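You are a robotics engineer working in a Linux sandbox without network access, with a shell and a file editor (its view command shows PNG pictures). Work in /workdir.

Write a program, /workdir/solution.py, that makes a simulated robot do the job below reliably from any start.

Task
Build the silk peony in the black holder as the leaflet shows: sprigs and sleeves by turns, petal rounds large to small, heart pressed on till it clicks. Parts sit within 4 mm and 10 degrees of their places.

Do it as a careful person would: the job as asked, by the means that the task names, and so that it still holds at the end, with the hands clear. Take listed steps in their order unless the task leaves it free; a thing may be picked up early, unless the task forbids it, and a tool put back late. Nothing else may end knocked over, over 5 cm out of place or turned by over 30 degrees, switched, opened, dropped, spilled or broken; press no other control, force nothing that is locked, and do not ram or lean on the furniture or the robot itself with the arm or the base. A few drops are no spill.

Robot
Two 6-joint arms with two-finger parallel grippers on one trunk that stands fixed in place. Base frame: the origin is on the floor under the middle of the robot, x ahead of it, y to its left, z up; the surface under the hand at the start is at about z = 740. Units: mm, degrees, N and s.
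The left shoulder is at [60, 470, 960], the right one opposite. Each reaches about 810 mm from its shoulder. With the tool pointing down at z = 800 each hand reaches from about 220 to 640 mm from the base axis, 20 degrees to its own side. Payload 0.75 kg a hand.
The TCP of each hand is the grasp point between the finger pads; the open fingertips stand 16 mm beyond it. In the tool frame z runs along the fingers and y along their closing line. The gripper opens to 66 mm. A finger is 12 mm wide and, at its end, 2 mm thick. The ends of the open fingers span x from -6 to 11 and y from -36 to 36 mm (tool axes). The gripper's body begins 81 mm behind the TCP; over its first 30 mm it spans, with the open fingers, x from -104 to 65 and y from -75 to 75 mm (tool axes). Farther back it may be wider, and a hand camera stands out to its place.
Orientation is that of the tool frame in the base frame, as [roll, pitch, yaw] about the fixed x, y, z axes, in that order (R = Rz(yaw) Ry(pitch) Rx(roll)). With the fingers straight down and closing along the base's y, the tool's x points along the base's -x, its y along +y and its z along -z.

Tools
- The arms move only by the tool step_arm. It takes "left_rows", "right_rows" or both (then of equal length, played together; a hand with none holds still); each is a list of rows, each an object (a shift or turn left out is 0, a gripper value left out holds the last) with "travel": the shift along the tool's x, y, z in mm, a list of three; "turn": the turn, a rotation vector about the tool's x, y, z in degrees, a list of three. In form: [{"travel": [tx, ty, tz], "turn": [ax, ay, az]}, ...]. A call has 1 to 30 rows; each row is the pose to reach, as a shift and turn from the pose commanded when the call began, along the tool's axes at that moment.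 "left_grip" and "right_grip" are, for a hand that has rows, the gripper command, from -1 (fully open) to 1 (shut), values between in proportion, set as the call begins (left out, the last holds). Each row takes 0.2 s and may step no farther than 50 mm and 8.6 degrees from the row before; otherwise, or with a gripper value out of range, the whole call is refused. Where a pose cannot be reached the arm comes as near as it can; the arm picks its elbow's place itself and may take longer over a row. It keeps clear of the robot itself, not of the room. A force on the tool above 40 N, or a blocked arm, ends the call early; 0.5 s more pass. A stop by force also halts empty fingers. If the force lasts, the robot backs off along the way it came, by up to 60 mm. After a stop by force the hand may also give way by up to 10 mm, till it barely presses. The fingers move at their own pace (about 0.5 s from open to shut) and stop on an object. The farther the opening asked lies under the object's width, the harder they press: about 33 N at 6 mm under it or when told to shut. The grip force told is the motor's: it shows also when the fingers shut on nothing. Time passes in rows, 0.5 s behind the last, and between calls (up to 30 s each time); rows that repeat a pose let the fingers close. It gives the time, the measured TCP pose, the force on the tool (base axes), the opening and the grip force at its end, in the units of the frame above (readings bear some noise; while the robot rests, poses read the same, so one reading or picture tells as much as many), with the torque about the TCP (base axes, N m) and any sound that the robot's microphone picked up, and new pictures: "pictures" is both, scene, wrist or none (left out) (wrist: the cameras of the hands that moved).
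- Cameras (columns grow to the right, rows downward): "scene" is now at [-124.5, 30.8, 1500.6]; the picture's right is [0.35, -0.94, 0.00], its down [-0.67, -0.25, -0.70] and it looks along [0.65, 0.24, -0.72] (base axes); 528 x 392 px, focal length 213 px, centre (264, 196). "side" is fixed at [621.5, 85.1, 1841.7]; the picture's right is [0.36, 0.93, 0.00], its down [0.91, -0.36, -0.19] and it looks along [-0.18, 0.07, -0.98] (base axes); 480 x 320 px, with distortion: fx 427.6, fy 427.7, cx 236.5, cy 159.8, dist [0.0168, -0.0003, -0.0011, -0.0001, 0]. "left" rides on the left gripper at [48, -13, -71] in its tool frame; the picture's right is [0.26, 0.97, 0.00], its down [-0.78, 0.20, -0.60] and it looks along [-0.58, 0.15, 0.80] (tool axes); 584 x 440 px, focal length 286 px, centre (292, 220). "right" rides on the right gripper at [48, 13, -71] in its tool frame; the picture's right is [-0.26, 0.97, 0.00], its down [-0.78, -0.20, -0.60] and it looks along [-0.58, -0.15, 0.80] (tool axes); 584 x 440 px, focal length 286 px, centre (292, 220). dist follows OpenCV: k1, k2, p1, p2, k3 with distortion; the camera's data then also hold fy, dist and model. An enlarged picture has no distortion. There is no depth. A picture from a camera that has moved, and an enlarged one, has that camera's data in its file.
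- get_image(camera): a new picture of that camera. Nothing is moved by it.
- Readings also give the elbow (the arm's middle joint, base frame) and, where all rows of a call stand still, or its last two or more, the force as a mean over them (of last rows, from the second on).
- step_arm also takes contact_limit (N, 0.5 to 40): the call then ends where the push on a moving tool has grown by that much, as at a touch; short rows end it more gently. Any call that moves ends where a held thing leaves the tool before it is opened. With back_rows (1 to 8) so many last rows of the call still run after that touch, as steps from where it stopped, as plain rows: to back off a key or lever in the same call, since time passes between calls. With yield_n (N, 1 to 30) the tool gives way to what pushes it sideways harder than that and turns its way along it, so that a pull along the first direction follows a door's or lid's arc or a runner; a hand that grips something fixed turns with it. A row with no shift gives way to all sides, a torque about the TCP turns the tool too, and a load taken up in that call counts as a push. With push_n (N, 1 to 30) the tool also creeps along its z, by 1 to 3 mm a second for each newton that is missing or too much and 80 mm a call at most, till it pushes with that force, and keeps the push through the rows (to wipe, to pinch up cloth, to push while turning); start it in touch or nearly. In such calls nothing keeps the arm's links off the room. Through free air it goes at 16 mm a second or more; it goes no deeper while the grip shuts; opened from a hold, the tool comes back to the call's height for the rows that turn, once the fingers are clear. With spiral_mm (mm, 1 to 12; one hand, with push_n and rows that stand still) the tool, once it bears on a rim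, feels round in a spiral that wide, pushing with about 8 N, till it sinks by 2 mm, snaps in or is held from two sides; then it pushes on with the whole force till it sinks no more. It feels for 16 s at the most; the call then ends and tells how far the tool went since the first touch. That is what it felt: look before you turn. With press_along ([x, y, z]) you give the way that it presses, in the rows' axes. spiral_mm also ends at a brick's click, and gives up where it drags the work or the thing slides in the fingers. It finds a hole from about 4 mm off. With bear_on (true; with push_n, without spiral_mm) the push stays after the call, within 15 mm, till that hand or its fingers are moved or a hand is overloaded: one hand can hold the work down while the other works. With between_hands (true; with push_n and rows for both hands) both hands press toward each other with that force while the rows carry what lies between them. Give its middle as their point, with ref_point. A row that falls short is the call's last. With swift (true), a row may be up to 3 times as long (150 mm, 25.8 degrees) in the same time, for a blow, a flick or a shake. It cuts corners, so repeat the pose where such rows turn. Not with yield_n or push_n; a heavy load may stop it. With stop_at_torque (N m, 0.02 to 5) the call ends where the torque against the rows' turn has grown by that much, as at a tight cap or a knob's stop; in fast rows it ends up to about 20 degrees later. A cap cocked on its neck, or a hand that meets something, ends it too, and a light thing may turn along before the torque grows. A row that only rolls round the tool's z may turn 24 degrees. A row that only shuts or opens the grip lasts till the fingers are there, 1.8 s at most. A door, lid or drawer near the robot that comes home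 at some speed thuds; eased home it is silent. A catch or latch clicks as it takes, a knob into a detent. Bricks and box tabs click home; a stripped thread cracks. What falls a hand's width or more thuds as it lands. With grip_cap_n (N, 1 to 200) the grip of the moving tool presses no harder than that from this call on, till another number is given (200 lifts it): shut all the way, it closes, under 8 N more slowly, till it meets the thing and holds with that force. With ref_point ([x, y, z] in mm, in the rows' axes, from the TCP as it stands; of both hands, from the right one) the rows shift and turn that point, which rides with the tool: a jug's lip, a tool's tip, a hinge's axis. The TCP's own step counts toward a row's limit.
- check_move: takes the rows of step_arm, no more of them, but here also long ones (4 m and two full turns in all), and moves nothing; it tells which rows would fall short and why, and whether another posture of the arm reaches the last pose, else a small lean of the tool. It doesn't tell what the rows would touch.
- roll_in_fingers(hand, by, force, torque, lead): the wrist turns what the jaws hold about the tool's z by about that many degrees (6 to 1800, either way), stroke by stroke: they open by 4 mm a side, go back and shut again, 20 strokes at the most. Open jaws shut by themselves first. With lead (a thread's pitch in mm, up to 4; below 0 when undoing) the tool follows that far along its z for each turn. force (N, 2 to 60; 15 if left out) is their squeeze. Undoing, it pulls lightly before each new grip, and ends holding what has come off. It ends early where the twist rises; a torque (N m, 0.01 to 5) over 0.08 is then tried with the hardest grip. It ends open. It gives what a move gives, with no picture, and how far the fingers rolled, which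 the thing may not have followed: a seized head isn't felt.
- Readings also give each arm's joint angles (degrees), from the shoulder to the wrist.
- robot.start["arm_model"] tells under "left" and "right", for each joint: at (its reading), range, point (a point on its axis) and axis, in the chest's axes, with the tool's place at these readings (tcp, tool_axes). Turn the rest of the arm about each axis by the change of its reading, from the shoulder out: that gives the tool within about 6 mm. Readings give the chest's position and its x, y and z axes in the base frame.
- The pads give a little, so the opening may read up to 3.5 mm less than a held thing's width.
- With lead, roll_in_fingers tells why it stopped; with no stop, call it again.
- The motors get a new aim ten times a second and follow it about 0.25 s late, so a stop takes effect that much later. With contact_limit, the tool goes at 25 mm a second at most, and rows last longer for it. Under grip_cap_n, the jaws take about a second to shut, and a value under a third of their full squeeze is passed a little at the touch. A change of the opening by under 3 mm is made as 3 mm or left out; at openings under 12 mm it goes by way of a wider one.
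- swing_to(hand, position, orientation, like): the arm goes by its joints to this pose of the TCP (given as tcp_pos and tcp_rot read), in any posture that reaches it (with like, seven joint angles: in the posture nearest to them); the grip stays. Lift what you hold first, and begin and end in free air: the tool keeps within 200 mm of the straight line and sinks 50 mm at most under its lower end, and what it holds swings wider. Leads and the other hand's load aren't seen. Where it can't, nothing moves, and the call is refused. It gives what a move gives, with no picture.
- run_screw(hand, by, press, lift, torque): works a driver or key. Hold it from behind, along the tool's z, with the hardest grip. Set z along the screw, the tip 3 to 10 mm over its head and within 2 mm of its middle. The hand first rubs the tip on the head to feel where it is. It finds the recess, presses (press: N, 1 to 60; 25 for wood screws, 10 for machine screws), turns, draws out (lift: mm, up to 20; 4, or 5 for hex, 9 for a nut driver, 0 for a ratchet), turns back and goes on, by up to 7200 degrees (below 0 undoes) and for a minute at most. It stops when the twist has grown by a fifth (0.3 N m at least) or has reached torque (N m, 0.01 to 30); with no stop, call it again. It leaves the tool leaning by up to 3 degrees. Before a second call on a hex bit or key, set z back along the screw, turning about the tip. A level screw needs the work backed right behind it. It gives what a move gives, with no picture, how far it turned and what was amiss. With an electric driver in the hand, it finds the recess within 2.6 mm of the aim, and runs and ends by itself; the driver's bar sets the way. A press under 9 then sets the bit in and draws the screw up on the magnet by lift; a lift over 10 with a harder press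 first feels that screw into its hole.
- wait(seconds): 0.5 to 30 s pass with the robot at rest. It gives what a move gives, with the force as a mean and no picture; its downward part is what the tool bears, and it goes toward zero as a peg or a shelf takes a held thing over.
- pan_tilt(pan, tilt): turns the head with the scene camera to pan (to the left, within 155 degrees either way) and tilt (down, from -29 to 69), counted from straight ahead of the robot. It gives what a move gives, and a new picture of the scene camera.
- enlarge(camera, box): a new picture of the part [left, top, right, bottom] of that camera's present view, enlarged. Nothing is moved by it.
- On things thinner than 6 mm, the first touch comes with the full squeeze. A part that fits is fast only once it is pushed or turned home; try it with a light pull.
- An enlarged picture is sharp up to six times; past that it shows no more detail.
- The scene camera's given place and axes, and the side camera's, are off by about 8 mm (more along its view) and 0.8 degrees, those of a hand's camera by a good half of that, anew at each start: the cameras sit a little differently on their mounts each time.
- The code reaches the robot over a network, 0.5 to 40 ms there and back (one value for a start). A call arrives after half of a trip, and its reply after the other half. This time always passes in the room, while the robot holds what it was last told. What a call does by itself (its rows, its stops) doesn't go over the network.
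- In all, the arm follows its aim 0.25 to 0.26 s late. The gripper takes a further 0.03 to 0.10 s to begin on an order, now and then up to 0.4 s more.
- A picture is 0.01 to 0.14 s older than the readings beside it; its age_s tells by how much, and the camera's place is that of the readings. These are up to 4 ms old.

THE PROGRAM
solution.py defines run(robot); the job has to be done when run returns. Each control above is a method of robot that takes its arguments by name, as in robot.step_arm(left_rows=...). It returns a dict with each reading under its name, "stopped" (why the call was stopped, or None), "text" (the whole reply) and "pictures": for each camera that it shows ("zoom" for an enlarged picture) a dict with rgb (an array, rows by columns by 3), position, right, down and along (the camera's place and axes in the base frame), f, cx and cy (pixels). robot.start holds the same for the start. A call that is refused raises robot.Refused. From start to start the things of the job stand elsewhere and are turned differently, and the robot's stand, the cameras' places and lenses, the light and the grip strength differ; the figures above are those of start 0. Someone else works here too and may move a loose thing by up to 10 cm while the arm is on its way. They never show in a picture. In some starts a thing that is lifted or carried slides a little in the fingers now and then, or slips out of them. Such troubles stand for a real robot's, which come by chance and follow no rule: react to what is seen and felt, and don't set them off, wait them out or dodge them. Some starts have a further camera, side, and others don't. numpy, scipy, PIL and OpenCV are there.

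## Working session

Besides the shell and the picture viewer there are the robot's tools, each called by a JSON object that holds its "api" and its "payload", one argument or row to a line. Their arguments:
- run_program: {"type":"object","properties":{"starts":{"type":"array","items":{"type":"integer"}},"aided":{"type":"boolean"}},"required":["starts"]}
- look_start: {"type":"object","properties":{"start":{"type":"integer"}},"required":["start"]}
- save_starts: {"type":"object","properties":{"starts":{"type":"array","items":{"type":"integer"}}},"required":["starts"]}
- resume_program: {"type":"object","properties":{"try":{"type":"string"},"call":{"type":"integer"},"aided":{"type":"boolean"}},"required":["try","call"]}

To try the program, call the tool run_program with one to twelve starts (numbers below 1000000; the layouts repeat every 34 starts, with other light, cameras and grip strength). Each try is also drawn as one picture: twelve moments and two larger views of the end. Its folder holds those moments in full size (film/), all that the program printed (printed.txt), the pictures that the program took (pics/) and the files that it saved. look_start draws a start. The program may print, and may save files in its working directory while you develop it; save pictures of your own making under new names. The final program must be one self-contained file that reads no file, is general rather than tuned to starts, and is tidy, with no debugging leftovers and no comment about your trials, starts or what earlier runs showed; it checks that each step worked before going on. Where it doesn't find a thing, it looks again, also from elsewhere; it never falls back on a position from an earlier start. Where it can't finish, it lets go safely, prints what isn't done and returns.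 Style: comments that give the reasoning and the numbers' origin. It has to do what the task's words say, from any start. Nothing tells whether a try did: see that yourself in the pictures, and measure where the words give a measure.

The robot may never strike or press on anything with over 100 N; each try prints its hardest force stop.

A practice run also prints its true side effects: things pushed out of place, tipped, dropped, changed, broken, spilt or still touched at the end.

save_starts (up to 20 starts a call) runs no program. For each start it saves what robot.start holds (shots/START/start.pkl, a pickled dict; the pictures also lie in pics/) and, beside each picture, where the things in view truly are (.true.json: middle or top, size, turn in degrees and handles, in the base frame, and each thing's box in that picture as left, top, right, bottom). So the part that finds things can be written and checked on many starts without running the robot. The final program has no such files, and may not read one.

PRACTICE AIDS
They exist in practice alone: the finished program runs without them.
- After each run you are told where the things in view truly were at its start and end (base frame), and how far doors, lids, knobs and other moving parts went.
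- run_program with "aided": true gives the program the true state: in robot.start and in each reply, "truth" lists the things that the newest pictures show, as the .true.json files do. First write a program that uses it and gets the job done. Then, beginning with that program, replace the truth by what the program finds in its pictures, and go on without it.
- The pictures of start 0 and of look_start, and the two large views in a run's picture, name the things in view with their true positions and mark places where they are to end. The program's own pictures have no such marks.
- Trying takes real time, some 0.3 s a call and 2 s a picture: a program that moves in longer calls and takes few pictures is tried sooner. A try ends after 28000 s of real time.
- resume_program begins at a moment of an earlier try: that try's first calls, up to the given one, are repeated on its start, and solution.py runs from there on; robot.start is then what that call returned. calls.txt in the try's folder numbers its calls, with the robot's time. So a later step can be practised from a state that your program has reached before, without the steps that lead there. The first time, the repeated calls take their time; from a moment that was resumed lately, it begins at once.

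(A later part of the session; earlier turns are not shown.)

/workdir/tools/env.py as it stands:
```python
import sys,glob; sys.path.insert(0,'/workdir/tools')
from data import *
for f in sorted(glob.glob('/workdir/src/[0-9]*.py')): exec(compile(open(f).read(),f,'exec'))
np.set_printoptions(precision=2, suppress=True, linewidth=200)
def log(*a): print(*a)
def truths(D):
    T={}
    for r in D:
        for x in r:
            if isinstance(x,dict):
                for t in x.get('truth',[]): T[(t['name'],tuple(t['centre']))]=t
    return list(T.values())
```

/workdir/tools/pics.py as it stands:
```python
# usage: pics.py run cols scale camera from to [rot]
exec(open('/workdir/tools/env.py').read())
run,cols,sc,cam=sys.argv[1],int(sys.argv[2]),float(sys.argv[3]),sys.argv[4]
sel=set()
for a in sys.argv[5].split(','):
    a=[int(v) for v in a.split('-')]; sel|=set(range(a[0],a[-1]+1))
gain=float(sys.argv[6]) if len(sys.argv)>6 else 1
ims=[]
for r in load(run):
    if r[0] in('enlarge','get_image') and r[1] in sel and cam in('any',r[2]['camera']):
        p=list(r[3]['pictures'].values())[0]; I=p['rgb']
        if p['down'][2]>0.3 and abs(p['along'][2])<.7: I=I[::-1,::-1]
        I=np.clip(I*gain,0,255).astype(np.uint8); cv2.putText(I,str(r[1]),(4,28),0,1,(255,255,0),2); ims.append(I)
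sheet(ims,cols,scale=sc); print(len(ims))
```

```bash
cd /workdir && ls && ls backup && wc -l src/*.py && cp -r src backup/src_089 && python3 tools/pics.py 089_start287 1 1 left 33
```

```text
__pycache__
backup
cal
dev
pics
runs
shots
solution.py
src
start0
states
tools
view
final_078.py
src_063
src_064
src_076
src_078
   113 src/10_base.py
   209 src/20_arm.py
   269 src/30_survey.py
   120 src/35_close.py
    82 src/40_calibrate.py
   178 src/50_room.py
   374 src/70_job.py
   398 src/80_flower.py
    26 src/dev_head.py
  1769 total
1
```

View /workdir/view/a.png

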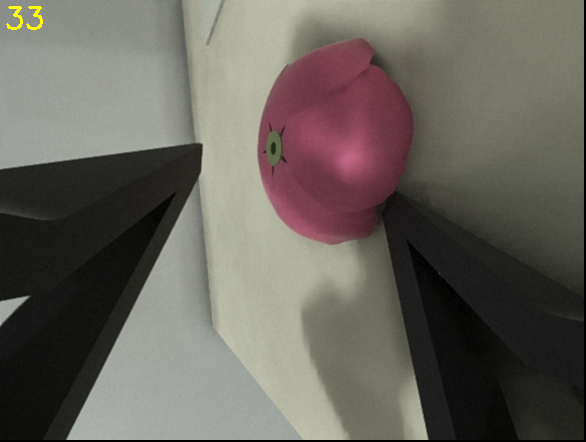

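```bash
cd /workdir && cat src/70_job.py
```

```text
# ----------------------------------------------------------------- the table

class Bench:
    """Seeing and moving things on the table."""

    def __init__(self, robot):
        self.link, self.robot = Link(robot), robot
        self.left, self.right = Arm(self.link, "left"), Arm(self.link, "right")
        self.arms = [self.left, self.right]
        self.scene = self.white = self.room = None
        self.parts = []                     # what stands on the table
        self.tip, self.done = None, 0       # the wire's tip, and how many of the steps are done
        self.held = None                    # arm, part and grasp
        self.setbacks = 0                   # within the present step
        self.margin = 0                     # round the flower

    def find(self, kind, width=0):
        return [part for part in self.parts if part.kind == kind and part.width == width]

    def flower(self):
        """What the stem and the parts on it take up, as in Part.discs. A sprig may point any way."""
        discs = [(self.tip, 8, TIP + 10)] if self.done else []
        for (kind, width), seat in list(zip(STEPS, SEATS))[1:self.done]:
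            _, radius, top = Part(kind, seat * UP, width=width).discs()[-1]
            discs.append((self.tip, (FLOWER_RADIUS if kind == "sprig" else radius) + self.margin, top))
        return discs

    def heights(self, *without):
        return self.room.heights([disc for part in self.parts if part not in without for disc in part.discs()] + self.flower())

    def other(self, arm):
        return self.right if arm is self.left else self.left

    def room_for(self, arm, heights=None):
        return clearance(arm, self.other(arm), heights or self.heights())

    def travel(self, arm, joints, heights=None):
        corners = None if joints is None else plan_path(arm.joints(), joints, self.room_for(arm, heights))
        log("travel", arm.side, joints, corners and len(corners))
        if corners is None:
            raise Trouble(f"the {arm.side} arm has no free way")
        arm.follow(corners)

    def park(self, arm):
        """Out of the scene camera's view of the table, and out of the other arm's way."""
        joints = arm.solve(np.array([290, -520 * MIRROR[arm.side], 1080.0]), lean(-10 * MIRROR[arm.side], 10))
        if self.room is None:               # the hands start far above the table
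            arm.follow([joints])
        elif abs(arm.joints() - joints).max() > 8:
            self.travel(arm, joints)

    def park_both(self):
        for arm in self.arms:
            self.park(arm)

    def scene_view(self, point, width):
        box = enlarge_box(View(self.robot.start["pictures"]["scene"], *self.scene), point, width)
        return View(self.robot.enlarge(camera="scene", box=box)["pictures"]["zoom"], *self.scene)

    def scene_views(self):
        self.park_both()
        return [self.scene_view(np.array([x, y, TABLE]), 400) for y in (-360, -80, 200, 480) for x in (370, 640)]

    def flower_outline(self):
        return cylinder(self.tip, max(radius for _, radius, _ in self.flower()) + 6, TABLE + 45, TIP + 10) if self.done else None

    def survey(self, views):
        survey = Survey(views, self.white, self.flower_outline())
        # What stood on the table where the flower now hides it is taken to be still there.
        hidden = [part for part in self.parts if self.done and part.top[2] < TABLE + 100 and survey.hides(part)]
        for new, old in itertools.product(survey.parts, self.parts if self.done else []):
            if new.width and old.width and norm(new.top - old.top) < 15:        # the flower may cut its outline and make it look smaller
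                new.width = old.width
        self.parts = survey.parts + hidden
        self.room = Room(survey, self.parts)
        # A calyx that is tipped or lies on a sprig shows only in part, and so passes for one sleeve too many.
        sleeves, sprigs = self.find("sleeve"), self.find("sprig")
        if len(sleeves) > STEPS[self.done:].count(("sleeve", 0)) and not self.find("calyx"):
            min(sleeves, key=lambda part: min((norm(part.top - sprig.top) for sprig in sprigs), default=0)).kind = "calyx"
        log("survey", [(str(p), p.top.round().tolist()) for p in self.parts], len(hidden))

    def search(self, kind, width):
        """Look for such a part with the hands' cameras, all round the holder: the flower hides some table from the head."""
        marks = circle(at_height(self.tip, TABLE), 170 - 25 * (self.setbacks % 3), 7 + self.setbacks)
        for arm in self.arms:
            arm.set_opening(66)
            for joints in study_poses(arm, marks, 10):
                if not self.find(kind, width) and self.room_for(arm)(joints)[0] > 35:
                    self.travel(arm, joints)
                    view = arm.look()
                    view.covered = arm.covered
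                    seen = Survey([view], arm.white, self.flower_outline()).parts
                    log("search", [(str(p), p.top.round().tolist()) for p in seen])
                    for part in seen:
                        if (part.kind, part.width) == (kind, width):        # it may have been taken for another
                            self.parts = [other for other in self.parts if norm(other.top - part.top) > 12] + [part]
            self.park(arm)

    def calibrate(self):
        """The readings are degrees off. The hubs, seen from many postures and by the scene camera, tell by how much."""
        told = self.scene = told_pose(self.link.move("pan_tilt", pan=8, tilt=47)["pictures"]["scene"])
        tiles = self.scene_views()
        self.white = table_colour(tiles)
        self.survey(tiles)
        studies = []
        for arm in self.arms:
            views = []
            for joints in study_poses(arm, [part.top for part in self.parts if part.kind in ("round", "holder", "sprig")], 14):
                self.travel(arm, joints)
                views.append(arm.look())
            self.park(arm)
            arm.covered, arm.corners = find_fingers(arm, views)
            for view in views:
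                view.covered = arm.covered
            arm.white = table_colour(views)
            studies.append((views, arm.white))
        # First only the rounds and the holder, which cannot be mistaken for each other; then every hole, close to its place.
        for window, kinds in ((60, ("round", "holder")), (9, ("round", "holder", "sprig", "calyx", "sleeve"))):
            parts = [part for part in self.parts if part.kind in kinds]
            sightings = [[(number, pixel - view.centre, view.focal, view.joints) for view in views for number, part in enumerate(parts)
                          if views is tiles or norm(view.place - part.top) < 450
                          if (pixel := find_hole(view, white, part, 9 if views is tiles else window)) is not None]
                         for views, white in studies + [(tiles, self.white)]]
            if min(map(len, sightings)) < 8:
                raise Trouble("too few hubs were seen to calibrate the arms")
            values, miss = adjust(self.arms, told, parts, sightings)
            if miss > 1.5:
                raise Trouble("the sightings of the hubs disagree")
            self.scene = told[0] + values[36:39], turn(values[39:42]) @ told[1]
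            for arm, errors, (views, _) in zip(self.arms, values[:36].reshape(2, 18), studies):
                arm.errors = errors
                for view in views:
                    view.place, view.axes = arm.camera(view.joints)
            for view in tiles:
                view.place, view.axes = self.scene
            self.survey(tiles)
        log("calibrated", miss, list(map(len, sightings)), values[:42])
        for part, top in zip(parts, values[42:].reshape(-1, 3)):
            twin = min(self.find(part.kind, part.width), key=lambda other: norm(other.top - top))
            if norm(twin.top - top) < 14 and top[2] > twin.top[2] - 2.5:        # else it was another part's hole
                twin.top = top

    def fits(self, arm, grasp, heights, elbow):
        """Whether the arm gets to the grasp and out again, its elbow bent by that much at least, touching nothing."""
        joints = arm.solve(grasp.tcp, grasp.axes)
        shoulder = 68.5 - (elbow - JOINT_LOW[2]) / 4 + self.setbacks / 2        # it stops at 70; the last degree is a last resort
        return (joints is not None and joints[2] > elbow and joints[1] < shoulder
                and (grasp.tcp - HAND * grasp.axes[:, 2])[0] > 258      # check_move refuses low wrists nearer than 250
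                and heights.gap(grasp.tcp + finger_points(grasp.opening + 1) @ grasp.axes.T, exact=True) > grasp.room
                and heights.gap(arm_points(arm, joints, BODY))[0] > 8
                and arm.solve(grasp.tcp + 45 * UP - 8 * arm.outward(grasp.tcp), grasp.axes) is not None)

    def grasps(self, arm, part, heights, elbows=(36, 22)):
        """The ways in which the arm can take the part, best first."""
        out = azimuth_of(arm.outward(part.top))
        if part.lying():                  # leaning back, so that a quarter turn forward sets it upright
            halves = (0,) if part.kind in ("stem", "calyx") else (0, 180)
            options = [(abs(tilt + 30) / 10, azimuth_of(part.axis) + half, tilt) for half in halves for tilt in (-30, -15, 0, 15, 30, 42)]
        else:
            yaws = [(0, out + swing) for swing in range(-180, 180, 15)]
            if part.kind == "sprig":        # the fingers must come down between the leaves
                yaws = [(abs(skew) / 12, part.yaw + half + skew) for half in (0, 180) for skew in range(-40, 41, 10)]
            options = [(cost + abs(tilt - 18) / 8, yaw, tilt) for cost, yaw in yaws for tilt in (-25, -12, 0, 10, 18, 24, 30, *range(34, 56, 3))
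                       if tilt <= STEEPEST.get(part.width, 43)]
        random = np.random.default_rng(self.setbacks)       # what has failed is not tried in just the same way again
        options.sort(key=lambda option: option[0] + abs(wrap(option[1] - out)) / 45 + min(self.setbacks, 1) * random.uniform())
        if reach(arm.side, part.top) < SPAN + 30:
            for elbow, (_, yaw, tilt) in itertools.product(elbows, options):
                if self.fits(arm, grasp := Grasp(part, yaw, tilt), heights, elbow):
                    yield grasp

    def come_down(self, arm, offset, point, axes, tolerance):
        """Ever shorter steps, all downward and outward: joints that never reverse keep their lag, so the last is exact."""
        out, pushes = arm.outward(point), []
        for height in (28, 18, 11, 6, 3, 1, 0, 0, 0, 0):
            goal = point + height * (UP - 0.2 * out)
            goal[2] = min(goal[2], arm.point(offset)[2])
            arm.approach(offset, goal, axes if height > 10 else None, pace=4)
            miss = point - arm.point(offset)
            pushes.append(arm.value("wrist_force")[2])
            if height < 4 and miss[2] > -0.8 and norm(miss[:2]) < tolerance + max(miss[2], 0) / 3:      # each correction lets it sag
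                break
            if height < 15 and pushes[-1] > max(np.median(pushes[:3]), 3) + 6:       # sinking joints read 3 N or more; this is a touch
                break
        log("down", miss, turn_of(arm.pose()[1] @ axes.T), np.array(pushes))
        return miss

    def inspect(self, arm, part, views):
        """Set the part's place, and how a small one lies, by close pictures from two sides."""
        top, axis, miss = None, UP, np.inf
        if part.kind in PROFILE:
            top, axis, miss = fit_outline(views, arm.white, part)
            log("outline", part, top, axis, miss)
        tipped = part.kind == "calyx" and miss < 1.2 and 0.3 < axis[2] < 0.85       # shadows under its sepals would pass for its hole
        if miss > 0.45 and not (tipped or part.lying()):        # no round outline of its own, or one that merges with a neighbour's
            pixels = [match_hole(view, arm.white, part, 26 if part.width else 18, part.top) for view in views]
            if all(pixel is not None for pixel in pixels):
                (top, miss), axis = triangulate(views, pixels), UP
            elif part.width in OUTSIDE and (spots := [view.on_level(pixel, part.top[2]) for view, pixel in zip(views, pixels) if pixel is not None]):
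                top, miss = spots[0], 0     # the wall hides it in one view; the wide grip makes do with the other
        if miss > 2.5 or top is None or axis[2] < -0.5:
            self.parts.remove(part)
            raise Trouble(f"the {part} is not where it was, or stands on its head")
        log("inspect", part, top, top - part.top, miss)
        # The depth is the least sure, but the table, the 8 mm pin board and the stem's rest are level and of known height.
        height = top[2] - (6 if part.width else 2) * miss
        if axis[2] > 0.99:
            axis, level = UP, TABLE + HUB_HEIGHT[part.kind] + 8 * (height > TABLE + HUB_HEIGHT[part.kind] + 4)
        elif abs(axis[2]) < 0.25 and part.kind == "stem":
            axis, level = heading(azimuth_of(axis)), STEM_REST if top[2] > STEM_REST - 6 else TABLE + 5.5
        elif abs(axis[2]) < 0.14 and part.kind == "sleeve":
            axis, level = heading(azimuth_of(axis)), TABLE + 5.5 + 8 * (top[2] > TABLE + 9.5)
        else:                           # it rests on the lowest point of its outline
            if tipped:
                axis = turn(TIPPED * heading(azimuth_of(axis) + 90)) @ UP
            level = TABLE + max((HUB_HEIGHT[part.kind] - z) * axis[2] + radius * norm(axis[:2]) for radius, z in PROFILE[part.kind])
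        if tipped or height < level + (10 if part.kind == "stem" else 3.5):
            top = views[-1].on_level(views[-1].pixel(top), level)
        part.top, part.axis = top, axis

    def first_look(self, arm, part, grasp, heights):
        """A posture above the grasp and to its side, so that this view and the one from just above it give the depth."""
        hand = np.r_[BODY, finger_points(grasp.opening)]
        needed = np.concatenate([circle(part.top - part.axis * HUB_HEIGHT[part.kind] * share, 14, 8) for share in (0, 0.5, 1)])
        options = []
        for aside, up, back in itertools.product((50, -50, 30, -30, 0), (100, 70, 125), (25, 0, 50, -25, 75)):
            joints = arm.solve(grasp.tcp + up * UP - back * heading(grasp.yaw) + aside * grasp.axes[:, 1], grasp.axes)
            if joints is not None and arm.sees(joints, needed) and heights.gap(arm_points(arm, joints, hand))[0] > 20:
                # The small cups' walls hide their hubs from less than 36 degrees above, and the arm sags: 44 are wanted.
                flat = max(unit(part.top - arm.camera(joints)[0])[2] + 0.7, 0) if part.width in OUTSIDE else 0
                options.append((flat + 0.1 * (aside == 0), len(options), joints))
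        return min(options)[2] if options else arm.solve(grasp.tcp + 45 * UP - 8 * arm.outward(part.top), grasp.axes)

    def take(self, arm, part, grasp):
        """Look at the part closely, grip it and lift it. False if it lies otherwise or elsewhere than the grasp was meant for."""
        self.park(self.other(arm))
        heights, out = self.heights(), arm.outward(part.top)
        arm.set_opening(grasp.opening)
        self.travel(arm, joints := self.first_look(arm, part, grasp, heights), heights)
        if not arm.sees(arm.joints(), circle(part.top, 12, 8)):     # a rising arm ends up to 35 mm low
            arm.approach(np.zeros(3), *true_chain(arm.side, joints, arm.errors)[:2])
            log("sagged", arm.sees(arm.joints(), circle(part.top, 12, 8)))
        middle, width = part.top - part.axis * HUB_HEIGHT[part.kind] / 2, max(75, 50 + 1.4 * HUB_HEIGHT[part.kind])
        views = [arm.look(middle, width + 20)]
        arm.approach(grasp.offset, grasp.point + (55 if part.width in OUTSIDE else 42) * UP - 8 * out, grasp.axes)
        if not arm.sees(arm.joints(), circle(part.top, 6, 8)):      # the camera sits 13 mm aside: let it look between the fingers
            arm.approach(grasp.offset, grasp.point + 42 * UP + 0.45 * arm.mount[0][1] * grasp.axes[:, 1], grasp.axes)
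        views.append(arm.look(middle, width))
        top, axis = part.top, part.axis
        self.inspect(arm, part, views)
        if abs(axis @ part.axis) < 0.7 or norm((top - part.top)[:2]) > 15:
            return False
        grasp = Grasp(part, azimuth_of(part.axis * np.sign(part.axis @ heading(grasp.yaw))) if part.lying() else grasp.yaw, grasp.tilt)
        tolerance = min((grasp.opening - grasp.width) / 6, 1.8)
        slack = 5.5 if part.kind in ("sleeve", "stamen") and not part.lying() else 2.2      # these can as well be held lower
        if self.come_down(arm, grasp.offset, grasp.point, grasp.axes, tolerance)[2] > slack:        # a joint gave way: once more
            arm.leave(45 * UP - 10 * out)
            self.come_down(arm, grasp.offset, grasp.point, grasp.axes, 1.5 * tolerance)
        arm.set_opening(0, grip_cap_n=grasp.force)
        # The fingers have centred it; along their other axes it sits where it stood.
        tcp, axes = arm.pose()
        grasp.up = unit(axes.T @ grasp.axes @ grasp.up * [1, 0, 1])
        grasp.foot = axes.T @ (grasp.tcp + grasp.axes @ grasp.foot - tcp) * [1, 0, 1]
        log("gripped", part, arm.opening(), grasp.yaw, grasp.tilt, grasp.up, grasp.foot)
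        if not -4 < arm.opening() - grasp.width < 2:
            raise Trouble(f"the {part} was not gripped")
        self.parts.remove(part)
        self.held = arm, part, grasp
        arm.load = (np.concatenate([circle(at_height(middle, z), radius, 12) for middle, radius, top in part.discs()[::2]
                                    for z in (top, grasp.point[2] - 4)]) - tcp) @ axes
        arm.leave(75 * UP - 12 * out)
        if not self.holds():
            raise Trouble(f"the {part} did not stay in the fingers")
        return True

    def holds(self):
        return self.held is not None and self.held[0].opening() > 4

    def let_go(self, opening, away):
        arm = self.held[0]
        self.held, arm.load = None, arm.load[:0]
        arm.set_opening(opening)
        log("opened", opening, arm.opening())
        arm.leave(away)

    def free_place(self, arm, part, grasp, wanted, passing):
        """The part as it would stand on the handiest bare spot that is wanted, and the yaw of the hand that puts it there.

        The spot is in the left hand's reach if the part is passing, else outside the shared patch."""
        chart, heights = self.room.chart, self.heights()
        room = cv2.distanceTransform(np.uint8(self.room.spare & (heights.exact == TABLE)), cv2.DIST_L2, 5)
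        spots = chart.points[::9, ::9].reshape(-1, 3) * [1, 1, 0] + TABLE * UP
        far = np.maximum(reach(arm.side, spots), reach("left", spots) * passing)
        usable = (far < SPAN - 10) & (passing | ~shared(spots)) & (room[chart.index(spots)] > 20)
        spots, far = spots[usable], far[usable]
        cost = norm(spots - part.top) / 3 + 2 * np.maximum(0, far - 560) + 6 * np.maximum(0, 45 - room[chart.index(spots)])
        options, refused = [], []
        for swing in range(-180, 180, 15):
            askew = abs(wrap(grasp.yaw + swing - azimuth_of((spots - SHOULDER[arm.side]).T)))
            free = np.all([room[chart.index(spots + middle)] > radius + 6 for middle, radius, _ in part.moved(0 * UP, swing).discs()], 0)
            options += [(cost[k] + askew[k], k, swing) for k in np.flatnonzero(free & (askew < (181 if part.lying() else 80)))]
        for _, k, swing in sorted(options):
            moved, turned = part.moved(spots[k], swing), swing * (part.kind == "sprig" or part.lying())
            if any(turned == other and norm(spots[k] - spot) < 20 for spot, other in refused):
                continue
            if self.fits(arm, Grasp(moved, grasp.yaw + swing, grasp.tilt + TIPPED * (part.lying() and not moved.lying())), heights, 32):
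                if wanted(moved):
                    return moved, grasp.yaw + swing
                refused.append((spots[k], turned))
        return None

    def put(self, moved, yaw):
        """Set the held part down in that place."""
        arm, part, grasp = self.held
        goal, out = Grasp(moved, yaw, grasp.tilt), arm.outward(moved.top)
        axes = goal.axes if moved.lying() else grasp.upright(yaw)
        point = goal.tcp + goal.axes @ goal.foot
        self.travel(arm, arm.solve(point + 45 * UP - 8 * out - axes @ grasp.foot, axes))
        self.come_down(arm, grasp.foot, point, axes, 4)
        part.top, part.yaw, part.axis = moved.top, moved.yaw, moved.axis
        self.parts.append(part)
        self.let_go(grasp.opening, 75 * UP - 12 * out)

    def relocation(self, part, wanted, arms=None, passing=True):
        """Arm, grasp, place and yaw that bring the part to a free place that is wanted; None if none of the arms can."""
        for arm in arms or sorted(self.arms, key=lambda arm: reach(arm.side, part.top)):
            least = -90
            for grasp in itertools.islice(self.grasps(arm, part, self.heights(part)), 100):
                if grasp.tilt > least:          # only a hand that leans more gets farther
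                    if place := self.free_place(arm, part, grasp, wanted, passing):
                        return arm, grasp, *place
                    least = grasp.tilt + 8
        return None

    def relocate(self, part, *wishes):
        """False if there is no way. True if the part was moved, or was found to lie otherwise than was thought."""
        if plan := self.relocation(part, *wishes):
            arm, grasp, moved, yaw = plan
            log("relocate", part, arm.side, part.top, moved.top, yaw)
            if self.take(arm, part, grasp):
                self.put(moved, yaw)
        return plan is not None

    def draw_near(self, part):
        """Lift a cup whose hub is out of reach by its nearest petal, and set it down closer. False if neither hand can."""
        heights, radius = self.heights(part), part.width / 2
        for arm, far, aside, tilt in itertools.product(sorted(self.arms, key=lambda arm: reach(arm.side, part.top)),
                                                       (70, 50, 30), (0, 20, -20, 40, -40, 55, -55), (25, 35, 45)):
            # One finger goes inside the cup and one outside, 9 mm down its wall, which slopes like the hand.
            out = arm.outward(part.top)
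            way, grasp = -heading(azimuth_of(out) + aside), Grasp(part, azimuth_of(out), tilt)
            grasp.axes, grasp.opening = grasp.axes @ turn([0, 0, 90 * MIRROR[arm.side]]), 24
            point = at_height(part.top - out * (radius - 4), TABLE + CUP_HEIGHT[part.width] - 9)
            grasp.tcp, end = point - grasp.axes @ PAD, copy.copy(grasp)
            end.tcp = grasp.tcp + far * way
            lane = np.concatenate([circle(part.top + way * along, radius + 4) for along in range(20, far + 11, 10)])
            if (heights.exact[heights.chart.index(lane)] == TABLE).all() and all(self.fits(arm, pose, heights, 22) for pose in (grasp, end)):
                log("draw", part, arm.side, part.top, far, aside, tilt)
                self.park(self.other(arm))
                arm.set_opening(grasp.opening)
                self.travel(arm, arm.solve(grasp.tcp + 45 * UP - 8 * out, grasp.axes))
                self.come_down(arm, PAD, point, grasp.axes, 2)
                arm.set_opening(0, grip_cap_n=8)
                log("pinched", arm.opening(), arm.value("grip_force"), arm.value("wrist_force"))
                arm.leave(30 * UP - 6 * out)
                arm.approach(PAD, point + far * way + 30 * UP - 8 * out, grasp.axes)
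                self.come_down(arm, PAD, point + far * way + UP, grasp.axes, 4)
                arm.set_opening(grasp.opening)
                part.top = part.top + far * way
                arm.leave(60 * UP - 30 * out)
                return True
        return False
```

```bash
cd /workdir && cat src/80_flower.py
```

```text
# ---------------------------------------------------------------- the flower

HOVER = 50      # this far above the tip, a camera level with the tip sees into a hub from 14 degrees below


class Florist(Bench):
    """The left hand threads, since the holder stands on its side; the right hand's camera guides it."""

    def __init__(self, robot):
        super().__init__(robot)
        self.ring = None                # top of the holder's bore
        self.leaves = None              # direction of the last sprig's leaves

    def mouth(self):
        """Where the next part has to go in."""
        return self.tip if self.done else self.ring

    def rims(self):
        """Height of the highest thing on the wire."""
        return max([top for _, _, top in self.flower()[1:]], default=SEATS[0])

    def depth(self, part, grasp):
        """How far the part is led in; it slides the rest."""
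        if part.kind == "stem":         # the fingers stay 28 mm over the holder
            return 24
        if grasp.width > 15:            # fingers outside the part would wedge in the cup below as they open: 12 mm over its rim
            return TIP - self.rims() + (PAD - grasp.foot) @ grasp.up - 12
        return min(TIP - SEATS[self.done - 1] - 4, 85)      # the wire stays 10 mm off the gripper's body

    def over(self, height):
        """From the mouth to the part, at this height of its way down. Over a far holder that way slants, to save reach."""
        slant = np.clip((reach("left", self.tip) - 625) / HOVER, 0, 0.33) if self.done else 0      # more would turn the elbow back
        return height * UP - slant * max(height - 10, 0) * self.left.outward(self.tip)

    def threading_pose(self, part, grasp, bend, staggered):
        """Yaw and axes with which the left hand can lead the part in, its elbow and wrist bent by that much at least."""
        out = azimuth_of(self.left.outward(self.tip))
        yaws = out + np.array(sorted(range(-180, 180, 15), key=abs))
        if part.kind == "sprig" and staggered and self.leaves is not None:      # the leaflet turns each sprig by 60 degrees
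            yaws = grasp.yaw + self.leaves + 60 - part.yaw + np.array([0, 180])
        # A round's hub has 6 degrees of play on the wire. Some is spent on reach where the hand cannot lean more in the cup.
        cramped = bend < 35 and grasp.tilt == STEEPEST.get(part.width)
        for askew, yaw in itertools.product((0, 4.5) if cramped else (0,), yaws):
            axes = grasp.upright(yaw, askew)
            ends = (self.left.solve(self.mouth() + self.over(height) - axes @ grasp.foot, axes) for height in (HOVER + 10, 10, -self.depth(part, grasp)))
            if all(joints is not None and min(joints[2] + 6, joints[4] + 10) > bend and abs(joints[[3, 5]]).max() < 190 - bend for joints in ends):
                return yaw, axes
        return None

    def threading_grasp(self, part, staggered=False):
        """The best way for the left hand to take the part where it stands and thread it; None if there is none."""
        if part.kind == "calyx" and part.lying():
            return None
        grasps = list(itertools.islice(self.grasps(self.left, part, self.heights(part)), 150))
        for bend, grasp in itertools.product((42, 31), grasps):
            if grasp.up[0] < 0.5 and self.threading_pose(part, grasp, bend, staggered):        # else the hand would be upside down
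                return grasp
        return None

    def at_turn(self, part):
        """The scene as it will be when the last part of this kind is wanted."""
        turns, later = {step: done for done, step in enumerate(STEPS)}, copy.copy(self)
        later.done, later.margin = turns[part.kind, part.width], 4      # parts are put down up to 4 mm off the aim
        later.parts = [other for other in self.parts if turns.get((other.kind, other.width), later.done) >= later.done]
        return later

    def set_aside(self, part, arms, apart=lambda moved: True):
        """Move a part out of the shared patch: to the right, or to where the left hand will get it at its turn."""
        later = self.at_turn(part)
        return self.relocate(part, lambda moved: apart(moved) and (reach("left", moved.top) > SPAN > reach("right", moved.top) + 100
                                                                   or later.threading_grasp(moved)), arms, False)

    def clear_round(self, part, within):
        """Set aside the nearest small part that is within so many mm of this one, if that can help to take this one."""
        near = sorted((other for other in self.parts if other is not part and part.distance(other) < within
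                       and other.kind in ("sleeve", "calyx", "stamen", "heart")), key=part.distance)
        return (near and any(next(self.grasps(arm, part, self.heights(part, *near)), None) for arm in self.arms)
                and any(self.set_aside(other, self.arms, lambda moved: part.distance(moved) > 70) for other in near))

    def unblock(self, part):
        """One move that helps a part which cannot be fetched at its turn. False if there is none.

        Parts only ever go from the right to the shared patch and on to the left, so this comes to an end."""
        if not any(next(self.grasps(arm, part, self.heights(part)), None) for arm in self.arms):
            return 0 < part.width < 122 and self.draw_near(part) or self.clear_round(part, 70)
        if self.set_aside(part, [self.left]):
            return True
        later = self.at_turn(part)
        crowd = sorted((other for other in later.parts if shared(other.top) and other.kind != "holder"), key=lambda other: other.top[0] + other.top[1] / 2)
        if next(later.grasps(self.right, part, later.heights(part)), None) and any(self.set_aside(other, [self.left]) for other in crowd):
            return True
        return not self.threading_grasp(part) and self.relocate(part, self.threading_grasp)

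    def prepare(self):
        """Move what the growing flower would put out of reach, while the table's middle is still open."""
        def blocked(part):
            later = self.at_turn(part)
            return not (later.threading_grasp(part) or later.relocation(part, later.threading_grasp))

        for _ in range(20):
            parts = sorted((part for part in self.parts if part.kind not in ("holder", "stem")), key=lambda part: reach("left", part.top))
            if not any(blocked(part) and not log("blocked", part) and self.unblock(part) for part in parts):
                break

    def lift_off(self, width):
        """Put such a round back on the table if it has slipped into the flower's cup. False if it cannot be had there."""
        if not width or width in OUTSIDE:
            return False
        part = Part("round", at_height(self.tip, self.rims()), width=width)
        view = self.scene_view(part.top, 180)
        if (pixel := match_hole(view, self.white, part, 55, part.top)) is None:
            return False
        part.top = view.on_level(pixel, part.top[2])
        log("fallen", part.top, part.top - self.tip)
        for arm in self.arms:           # the fingers go into the cup, so only the wire is in their way
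            if grasp := next(self.grasps(arm, part, self.room.heights(self.flower()[:1])), None):
                self.parts.append(part)
                self.take(arm, part, grasp)
                self.set_down()
                return True
        return False

    def fetch(self, kind, width):
        """Get such a part into the left hand, clearing it and bringing it within reach as needed."""
        if not self.find(kind, width) and not self.lift_off(width):
            self.search(kind, width)
        for _ in range(8):
            parts = sorted(self.find(kind, width), key=lambda part: reach("left", part.top))
            if not any(map(self.advance, parts)) and not any(map(self.unblock, parts)):
                break
            if self.held:
                return
        raise Trouble(f"the {Part(kind, UP, width=width)} " + ("cannot be reached" if parts else "is not in sight"))

    def advance(self, part):
        """One move toward having the part in the left hand. False if there is none."""
        if part.kind == "sprig" and self.clear_round(part, 9):
            return True                 # it may have stood on a leaf
        for staggered in (True, False) if part.kind == "sprig" else (False,):
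            if grasp := self.threading_grasp(part, staggered):
                self.take(self.left, part, grasp)
                return True
            if self.relocate(part, lambda moved: self.threading_grasp(moved, staggered)):
                return True
        return False

    def lane(self):
        """Points round the way from the waiting part to the mouth."""
        return np.concatenate([circle(self.mouth() + self.over(height), 14, 8) for height in np.linspace(-10, HOVER + 8, 7)])

    def watch_poses(self):
        """Two postures of the right arm, up to 80 degrees apart, whose camera has the mouth and the part in clear view."""
        arm, room_at, mouth, found = self.right, self.room_for(self.right), self.mouth(), {}
        # It looks down into the bore, and among the anthers; else up into the hub, as far as the rims leave the tip in sight.
        rise = {"stem": 180, "stamen": 100, "heart": 100}.get(self.held[1].kind, -20 if self.rims() < TIP - 20 else 0)
        for azimuth in range(10, 130, 5):
            for distance, tilt, swing in itertools.product((205, 230, 260, 300), (78, 66), (0, -12, 12, -22, 22)):
                axes = lean(azimuth + swing, tilt - np.degrees(np.arctan2(max(rise, 0), distance)))
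                eye = mouth + rise * UP - distance * heading(azimuth)
                joints = arm.solve(eye - axes @ arm.camera_on_hand(arm.errors)[0], axes)
                if (joints is not None and joints[1] < 62 and joints[2] > 32 and joints[4] > 20     # a stretched arm sticks
                        and arm.sees(joints, self.lane(), 8) and room_at(joints)[0] > 30):
                    found[azimuth] = joints, distance
                    break
        pairs = [(a, b) for a, b in itertools.combinations(found, 2) if b - a >= 35]
        if not pairs:
            raise Trouble("the right hand finds no place to watch from")
        random = np.random.default_rng(self.setbacks)
        pair = min(pairs, key=lambda pair: abs(pair[1] - pair[0] - 80) + sum(found[a][1] for a in pair) / 4 + 30 * self.setbacks * random.uniform())
        log("watch", [(a, found[a][1]) for a in pair])
        return sorted((found[a][0] for a in pair), key=lambda joints: norm(joints - arm.joints()))

    def sight(self):
        """Where the left hand has to bring its grasp's foot, for the part to meet the mouth.

        Both are in the same pictures, so the watching camera's own errors cancel."""
        _, part, grasp = self.held
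        arm, mouth, views, feet, mouths, ends = self.right, self.mouth(), [], [], [], []
        arm.set_opening(66)
        for joints in self.watch_poses():
            self.travel(arm, joints)
            for _ in range(4):          # a rising arm ends up to 35 mm low
                miss = arm.approach(np.zeros(3), *true_chain(arm.side, joints, arm.errors)[:2])
                log("watching", miss, arm.sees(arm.joints(), self.lane()))
                if norm(miss) < 12 and arm.sees(arm.joints(), self.lane()):
                    break
            feet.append(foot := self.left.point(grasp.foot))        # the waiting arm creeps by a millimetre or two
            views.append(view := arm.look((mouth + foot) / 2, 130 if self.setbacks else 110))
            mouths.append(find_end(view, arm.white, "wire", mouth, 12) if self.done else
                          match_hole(view, arm.white, Part("holder", mouth), 15, mouth))
            ends.append(find_end(view, arm.white, part.kind, foot, 15) if part.kind in ENDS else
                        match_hole(view, arm.white, part, 26, foot))
            dump("foot", foot, mouth, str(part))
        if any(pixel is None for pixel in mouths):
            raise Trouble(f"the place for the {part} is not in sight")
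        if any(pixel is None for pixel in ends):
            raise Trouble(f"the underside of the {part} is not in sight")
        seen, seen_miss = triangulate(views, mouths)
        for view, pixel, foot in zip(views, mouths, feet):
            view.place = seen - view.ray(pixel) * norm(seen - view.place) - foot
        offset, miss = triangulate(views, ends)
        log("sight", part, "mouth", seen - mouth, round(seen_miss, 2), "end", offset, round(miss, 2))
        if miss > 1 or seen_miss > 6:
            raise Trouble(f"the two views of the {part} disagree")
        self.tip = at_height(seen, TIP)
        if part.kind == "stem":
            self.ring = at_height(seen, mouth[2])
        return seen - offset

    def sink(self, offset, aim, by, axes=None):
        """Lower the left hand's command by so much and steer its point offset over aim. Gives what that then lacks to aim."""
        self.left.approach(offset, at_height(aim, self.left.point(offset)[2] - max(by, 0)), axes, pace=4)
        return aim - self.left.point(offset)

    def line_up(self, offset, aim, axes, tolerance):
        """Come down to just above aim, and straight over it."""
        for height in (34, 22, 14, 9, 6, 4):
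            self.sink(offset, aim + self.over(height), self.left.point(offset)[2] - aim[2] - height, axes if height > 10 else None)
        lack = aim - self.left.point(offset)
        for _ in range(14):
            if norm(lack[:2]) < tolerance and lack[2] > -3:
                break
            lack = self.sink(offset, aim, min(-lack[2] - 1.5, 0.8))
        log("above", _, lack)
        return lack

    def enter(self, foot, aim, axes):
        """Bring the foot 4 mm past aim. False if it came to rest there instead."""
        # The 2.2 mm tip finds the 5 mm hole from 1.4 mm off, as the stem finds the bore; most of that is kept for errors of sight.
        lack = self.line_up(foot, aim, axes, 0.45)
        for _ in range(int((12 - lack[2]) / 2.5) + 1):      # the joints' friction alone may hold the hand back by 7 mm
            lack = self.sink(foot, aim, 2.5)
            log("enter", lack, self.left.value("wrist_force"))
            if lack[2] > 4:
                return norm(lack[:2]) < 3       # else it has slid down beside the wire
        return False

    def thread(self):
        """Lead the held stem into the holder, or the held part onto the wire, and let go."""
        arm, part, grasp = self.held
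        poses = (self.threading_pose(part, grasp, bend, staggered) for staggered in (True, False) for bend in (40, 29, 22))
        yaw, axes = next(filter(None, poses), (None, None))
        if yaw is None:
            raise Trouble(f"the {part} cannot be held over its place")
        self.travel(arm, arm.solve(self.mouth() + self.over(HOVER + 10) - axes @ grasp.foot, axes))
        for height in (HOVER + 3, HOVER):
            arm.approach(grasp.foot, self.mouth() + self.over(height), axes)
        aim, self.link.clicked = self.sight(), False
        if part.kind != "heart":        # the left hand will come down to where the right one stands
            self.park(self.right)
        if not self.enter(grasp.foot, aim, axes) and not self.link.clicked:
            arm.leave(HOVER * UP)
            raise Trouble(f"the {part} did not go in")
        # The stem has play in the holder and stays as it is nudged; each part that is led down draws it upright again.
        aim, self.tip = aim + (self.ring - self.tip) * [1, 1, 0], at_height(self.ring, TIP)
        depth, lack = self.depth(part, grasp), aim - arm.point(grasp.foot)
        for _ in range(int(depth / 12) + 2):
            if lack[2] < depth - 3 or norm(lack[:2]) > 2:
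                lack = self.sink(grasp.foot, aim, min(depth - lack[2] - 1, 12))
        log("led", depth, aim - arm.point(grasp.foot))
        if part.kind == "sprig":
            self.leaves = part.yaw + yaw - grasp.yaw
        if part.kind == "heart":
            self.press(grasp, aim, axes)
        self.done += 1
        if part.kind == "stem":
            self.let_go(grasp.opening, 30 * UP - 70 * heading(yaw))
        else:
            self.let_go(grasp.width + (6 if grasp.width > 15 else 8), (TIP + 40 - arm.point(PAD)[2]) * UP)

    def seated(self, count):
        """Whether the scene camera shows a hub, not the bare wire, where the last of so many parts belongs."""
        top = self.ring + (self.tip - self.ring) * (SEATS[count - 1] - self.ring[2]) / (TIP - self.ring[2])
        view = self.scene_view(top, 140)
        line = top + np.arange(-12, 12, 0.5)[:, None] * unit(np.cross(top - view.place, UP))
        # Hubs are green or gold and 11 mm wide or more, the wire is 4; all round them has more blue.
        width = 0.5 * (ndimage.map_coordinates(Colours(view.rgb, self.white).blue, view.pixel(line).T[::-1], order=1) < -0.12).sum()
        log("confirm", STEPS[count - 1], width)
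        return width > 8

    def confirm(self):
        """The last part must be seen in its place; else that step counts as undone."""
        self.park_both()
        if not self.seated(self.done):
            self.done -= 1
            raise Trouble(f"the {STEPS[self.done][0]} is not in its place")

    def petals_shown(self):
        """The share of the watching camera's picture of the tip that the petals fill."""
        return Colours(self.right.look(self.tip, 105).rgb, self.right.white)["pink"].mean()

    def press(self, grasp, aim, axes):
        """Push the heart home, harder and harder, till it clicks.

        It catches only if it is straight, so the fingers keep hold, and the soft wrist is turned against the load."""
        arm, foot, (tcp, turned) = self.left, grasp.foot, self.left.command
        shove = self.setbacks % 2       # a stiff heart may creep through the fingers first; a quick shove is over before that
        for _ in range(36):             # a newton a step; push fits take up to 25 N, and the robot stops at 40
            if self.link.clicked or norm(arm.value("wrist_force")) > 37 or shove and arm.value("wrist_force")[2] > 19:
                break
            self.sink(foot, aim, 2.5, axes)
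            log("press", aim - arm.point(foot), arm.value("wrist_force"), round(arm.command[0][2] - arm.read()[0][2]), turn_of(arm.pose()[1] @ axes.T))
        if shove and not self.link.clicked:
            with contextlib.suppress(Trouble):      # from 19 N to about 35; a stop by force leaves the fingers holding
                arm.shift(0.8 * (arm.command[0] - tcp) - 3 * UP, 0.8 * turn_of(arm.command[1] @ turned.T), pace=50)
            log("shove", aim - arm.point(foot), arm.value("wrist_force"), round(arm.command[0][2] - arm.read()[0][2]), turn_of(arm.pose()[1] @ axes.T))
        grasp.foot = foot + grasp.up * max(aim[2] - arm.point(foot)[2] - 7.5, 0)        # it stands on the wire 7.5 mm down
        # Steering could now pry it off. On the straight way back to the unloaded command, friction keeps the hand still.
        arm.shift(tcp + 4 * UP - arm.command[0], turn_of(turned @ arm.command[1].T), pace=4)
        log("eased", aim - arm.point(foot), arm.value("wrist_force"), turn_of(arm.pose()[1] @ axes.T))
        if not self.link.clicked:       # a light pull tells: a heart that is fast lifts the flower
            before, height = self.petals_shown(), arm.point(foot)[2] + 7
            for _ in range(15):
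                if arm.point(foot)[2] < height:
                    arm.approach(foot, at_height(aim, arm.point(foot)[2] + 3), axes)
            log("pulled", at_height(aim, height) - arm.point(foot), self.petals_shown() - before)
            if self.petals_shown() < before + 0.03:         # 7 mm make about 0.06
                raise Trouble("the heart did not click")

    def set_down(self):
        """Put what a hand holds, if anything, on the nearest free place."""
        if self.held:
            place = self.free_place(*self.held, lambda moved: True, True)
            if place is None:
                raise Trouble(f"there is no place to put the {self.held[1]} down")
            self.put(*place)

    def recover(self):
        """Get the hands clear and see anew how things stand."""
        if not self.holds():
            self.held = None
        for arm in self.arms:
            if not (self.held and arm is self.held[0]):
                arm.load = arm.load[:0]
                arm.set_opening(np.clip(arm.opening() + 10, 22, 66))        # it may have shut on something
            if arm.point(PAD)[2] < TABLE + 60:
                arm.leave(75 * UP)
            elif self.done and norm((arm.point(PAD) - self.tip)[:2]) < 40 and arm.point(PAD)[2] < TIP + 40:
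                arm.leave((TIP + 55 - arm.point(PAD)[2]) * UP)      # up along the wire
        self.park_both()
        for arm in self.arms:
            arm.settle()
        if self.done == 1 or self.done and self.seated(self.done - 1):      # else a fallen part hides the hubs
            self.confirm()
        if self.room:
            self.survey(self.scene_views())
        if self.held:       # a new grip may do better, above all on the five-sided heart, which can sit askew in the fingers
            arm, part, _ = self.held
            if arm is self.right or (part.kind, part.width) != STEPS[self.done] or part.kind == "heart" or self.setbacks % 2 == 0:
                self.set_down()

    def step(self):
        if not self.done:
            if not self.find("holder"):
                raise Trouble("the holder is not in sight")
            self.ring = self.find("holder")[0].top
            self.tip = at_height(self.ring, TIP)
        if not self.held:
            if not self.done:
                self.prepare()
            self.fetch(*STEPS[self.done])
        self.thread()
        self.confirm()

    def attempt(self, action):
        """Up to twelve tries, each after a new look at things."""
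        for self.setbacks in range(12):
            try:
                if self.setbacks:
                    self.recover()
                return action()
            except (Trouble, self.robot.Refused) as trouble:
                log("TROUBLE", trouble)
                last = trouble
        raise Trouble(last)

    def give_up(self):
        """Put down what is held and take the hands away, as far as that still works."""
        for action in (self.recover, self.set_down, self.park_both):
            try:
                action()
            except (Trouble, self.robot.Refused) as trouble:
                print(f"While letting go: {trouble}.")


def run(robot):
    florist = Florist(robot)
    try:
        florist.attempt(florist.calibrate)
        for _ in range(2 * len(STEPS)):     # a step that is found undone is done again, but not for ever
            florist.attempt(florist.step)
            if florist.done == len(STEPS):
                print("The peony is built, and its heart has clicked home.")
                return
        raise Trouble("parts keep coming off")
    except Trouble as trouble:
        florist.give_up()
        print(f"Not finished: {trouble}. Still to go on:", ", ".join(str(Part(kind, UP, width=width)) for kind, width in STEPS[florist.done:]))
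```

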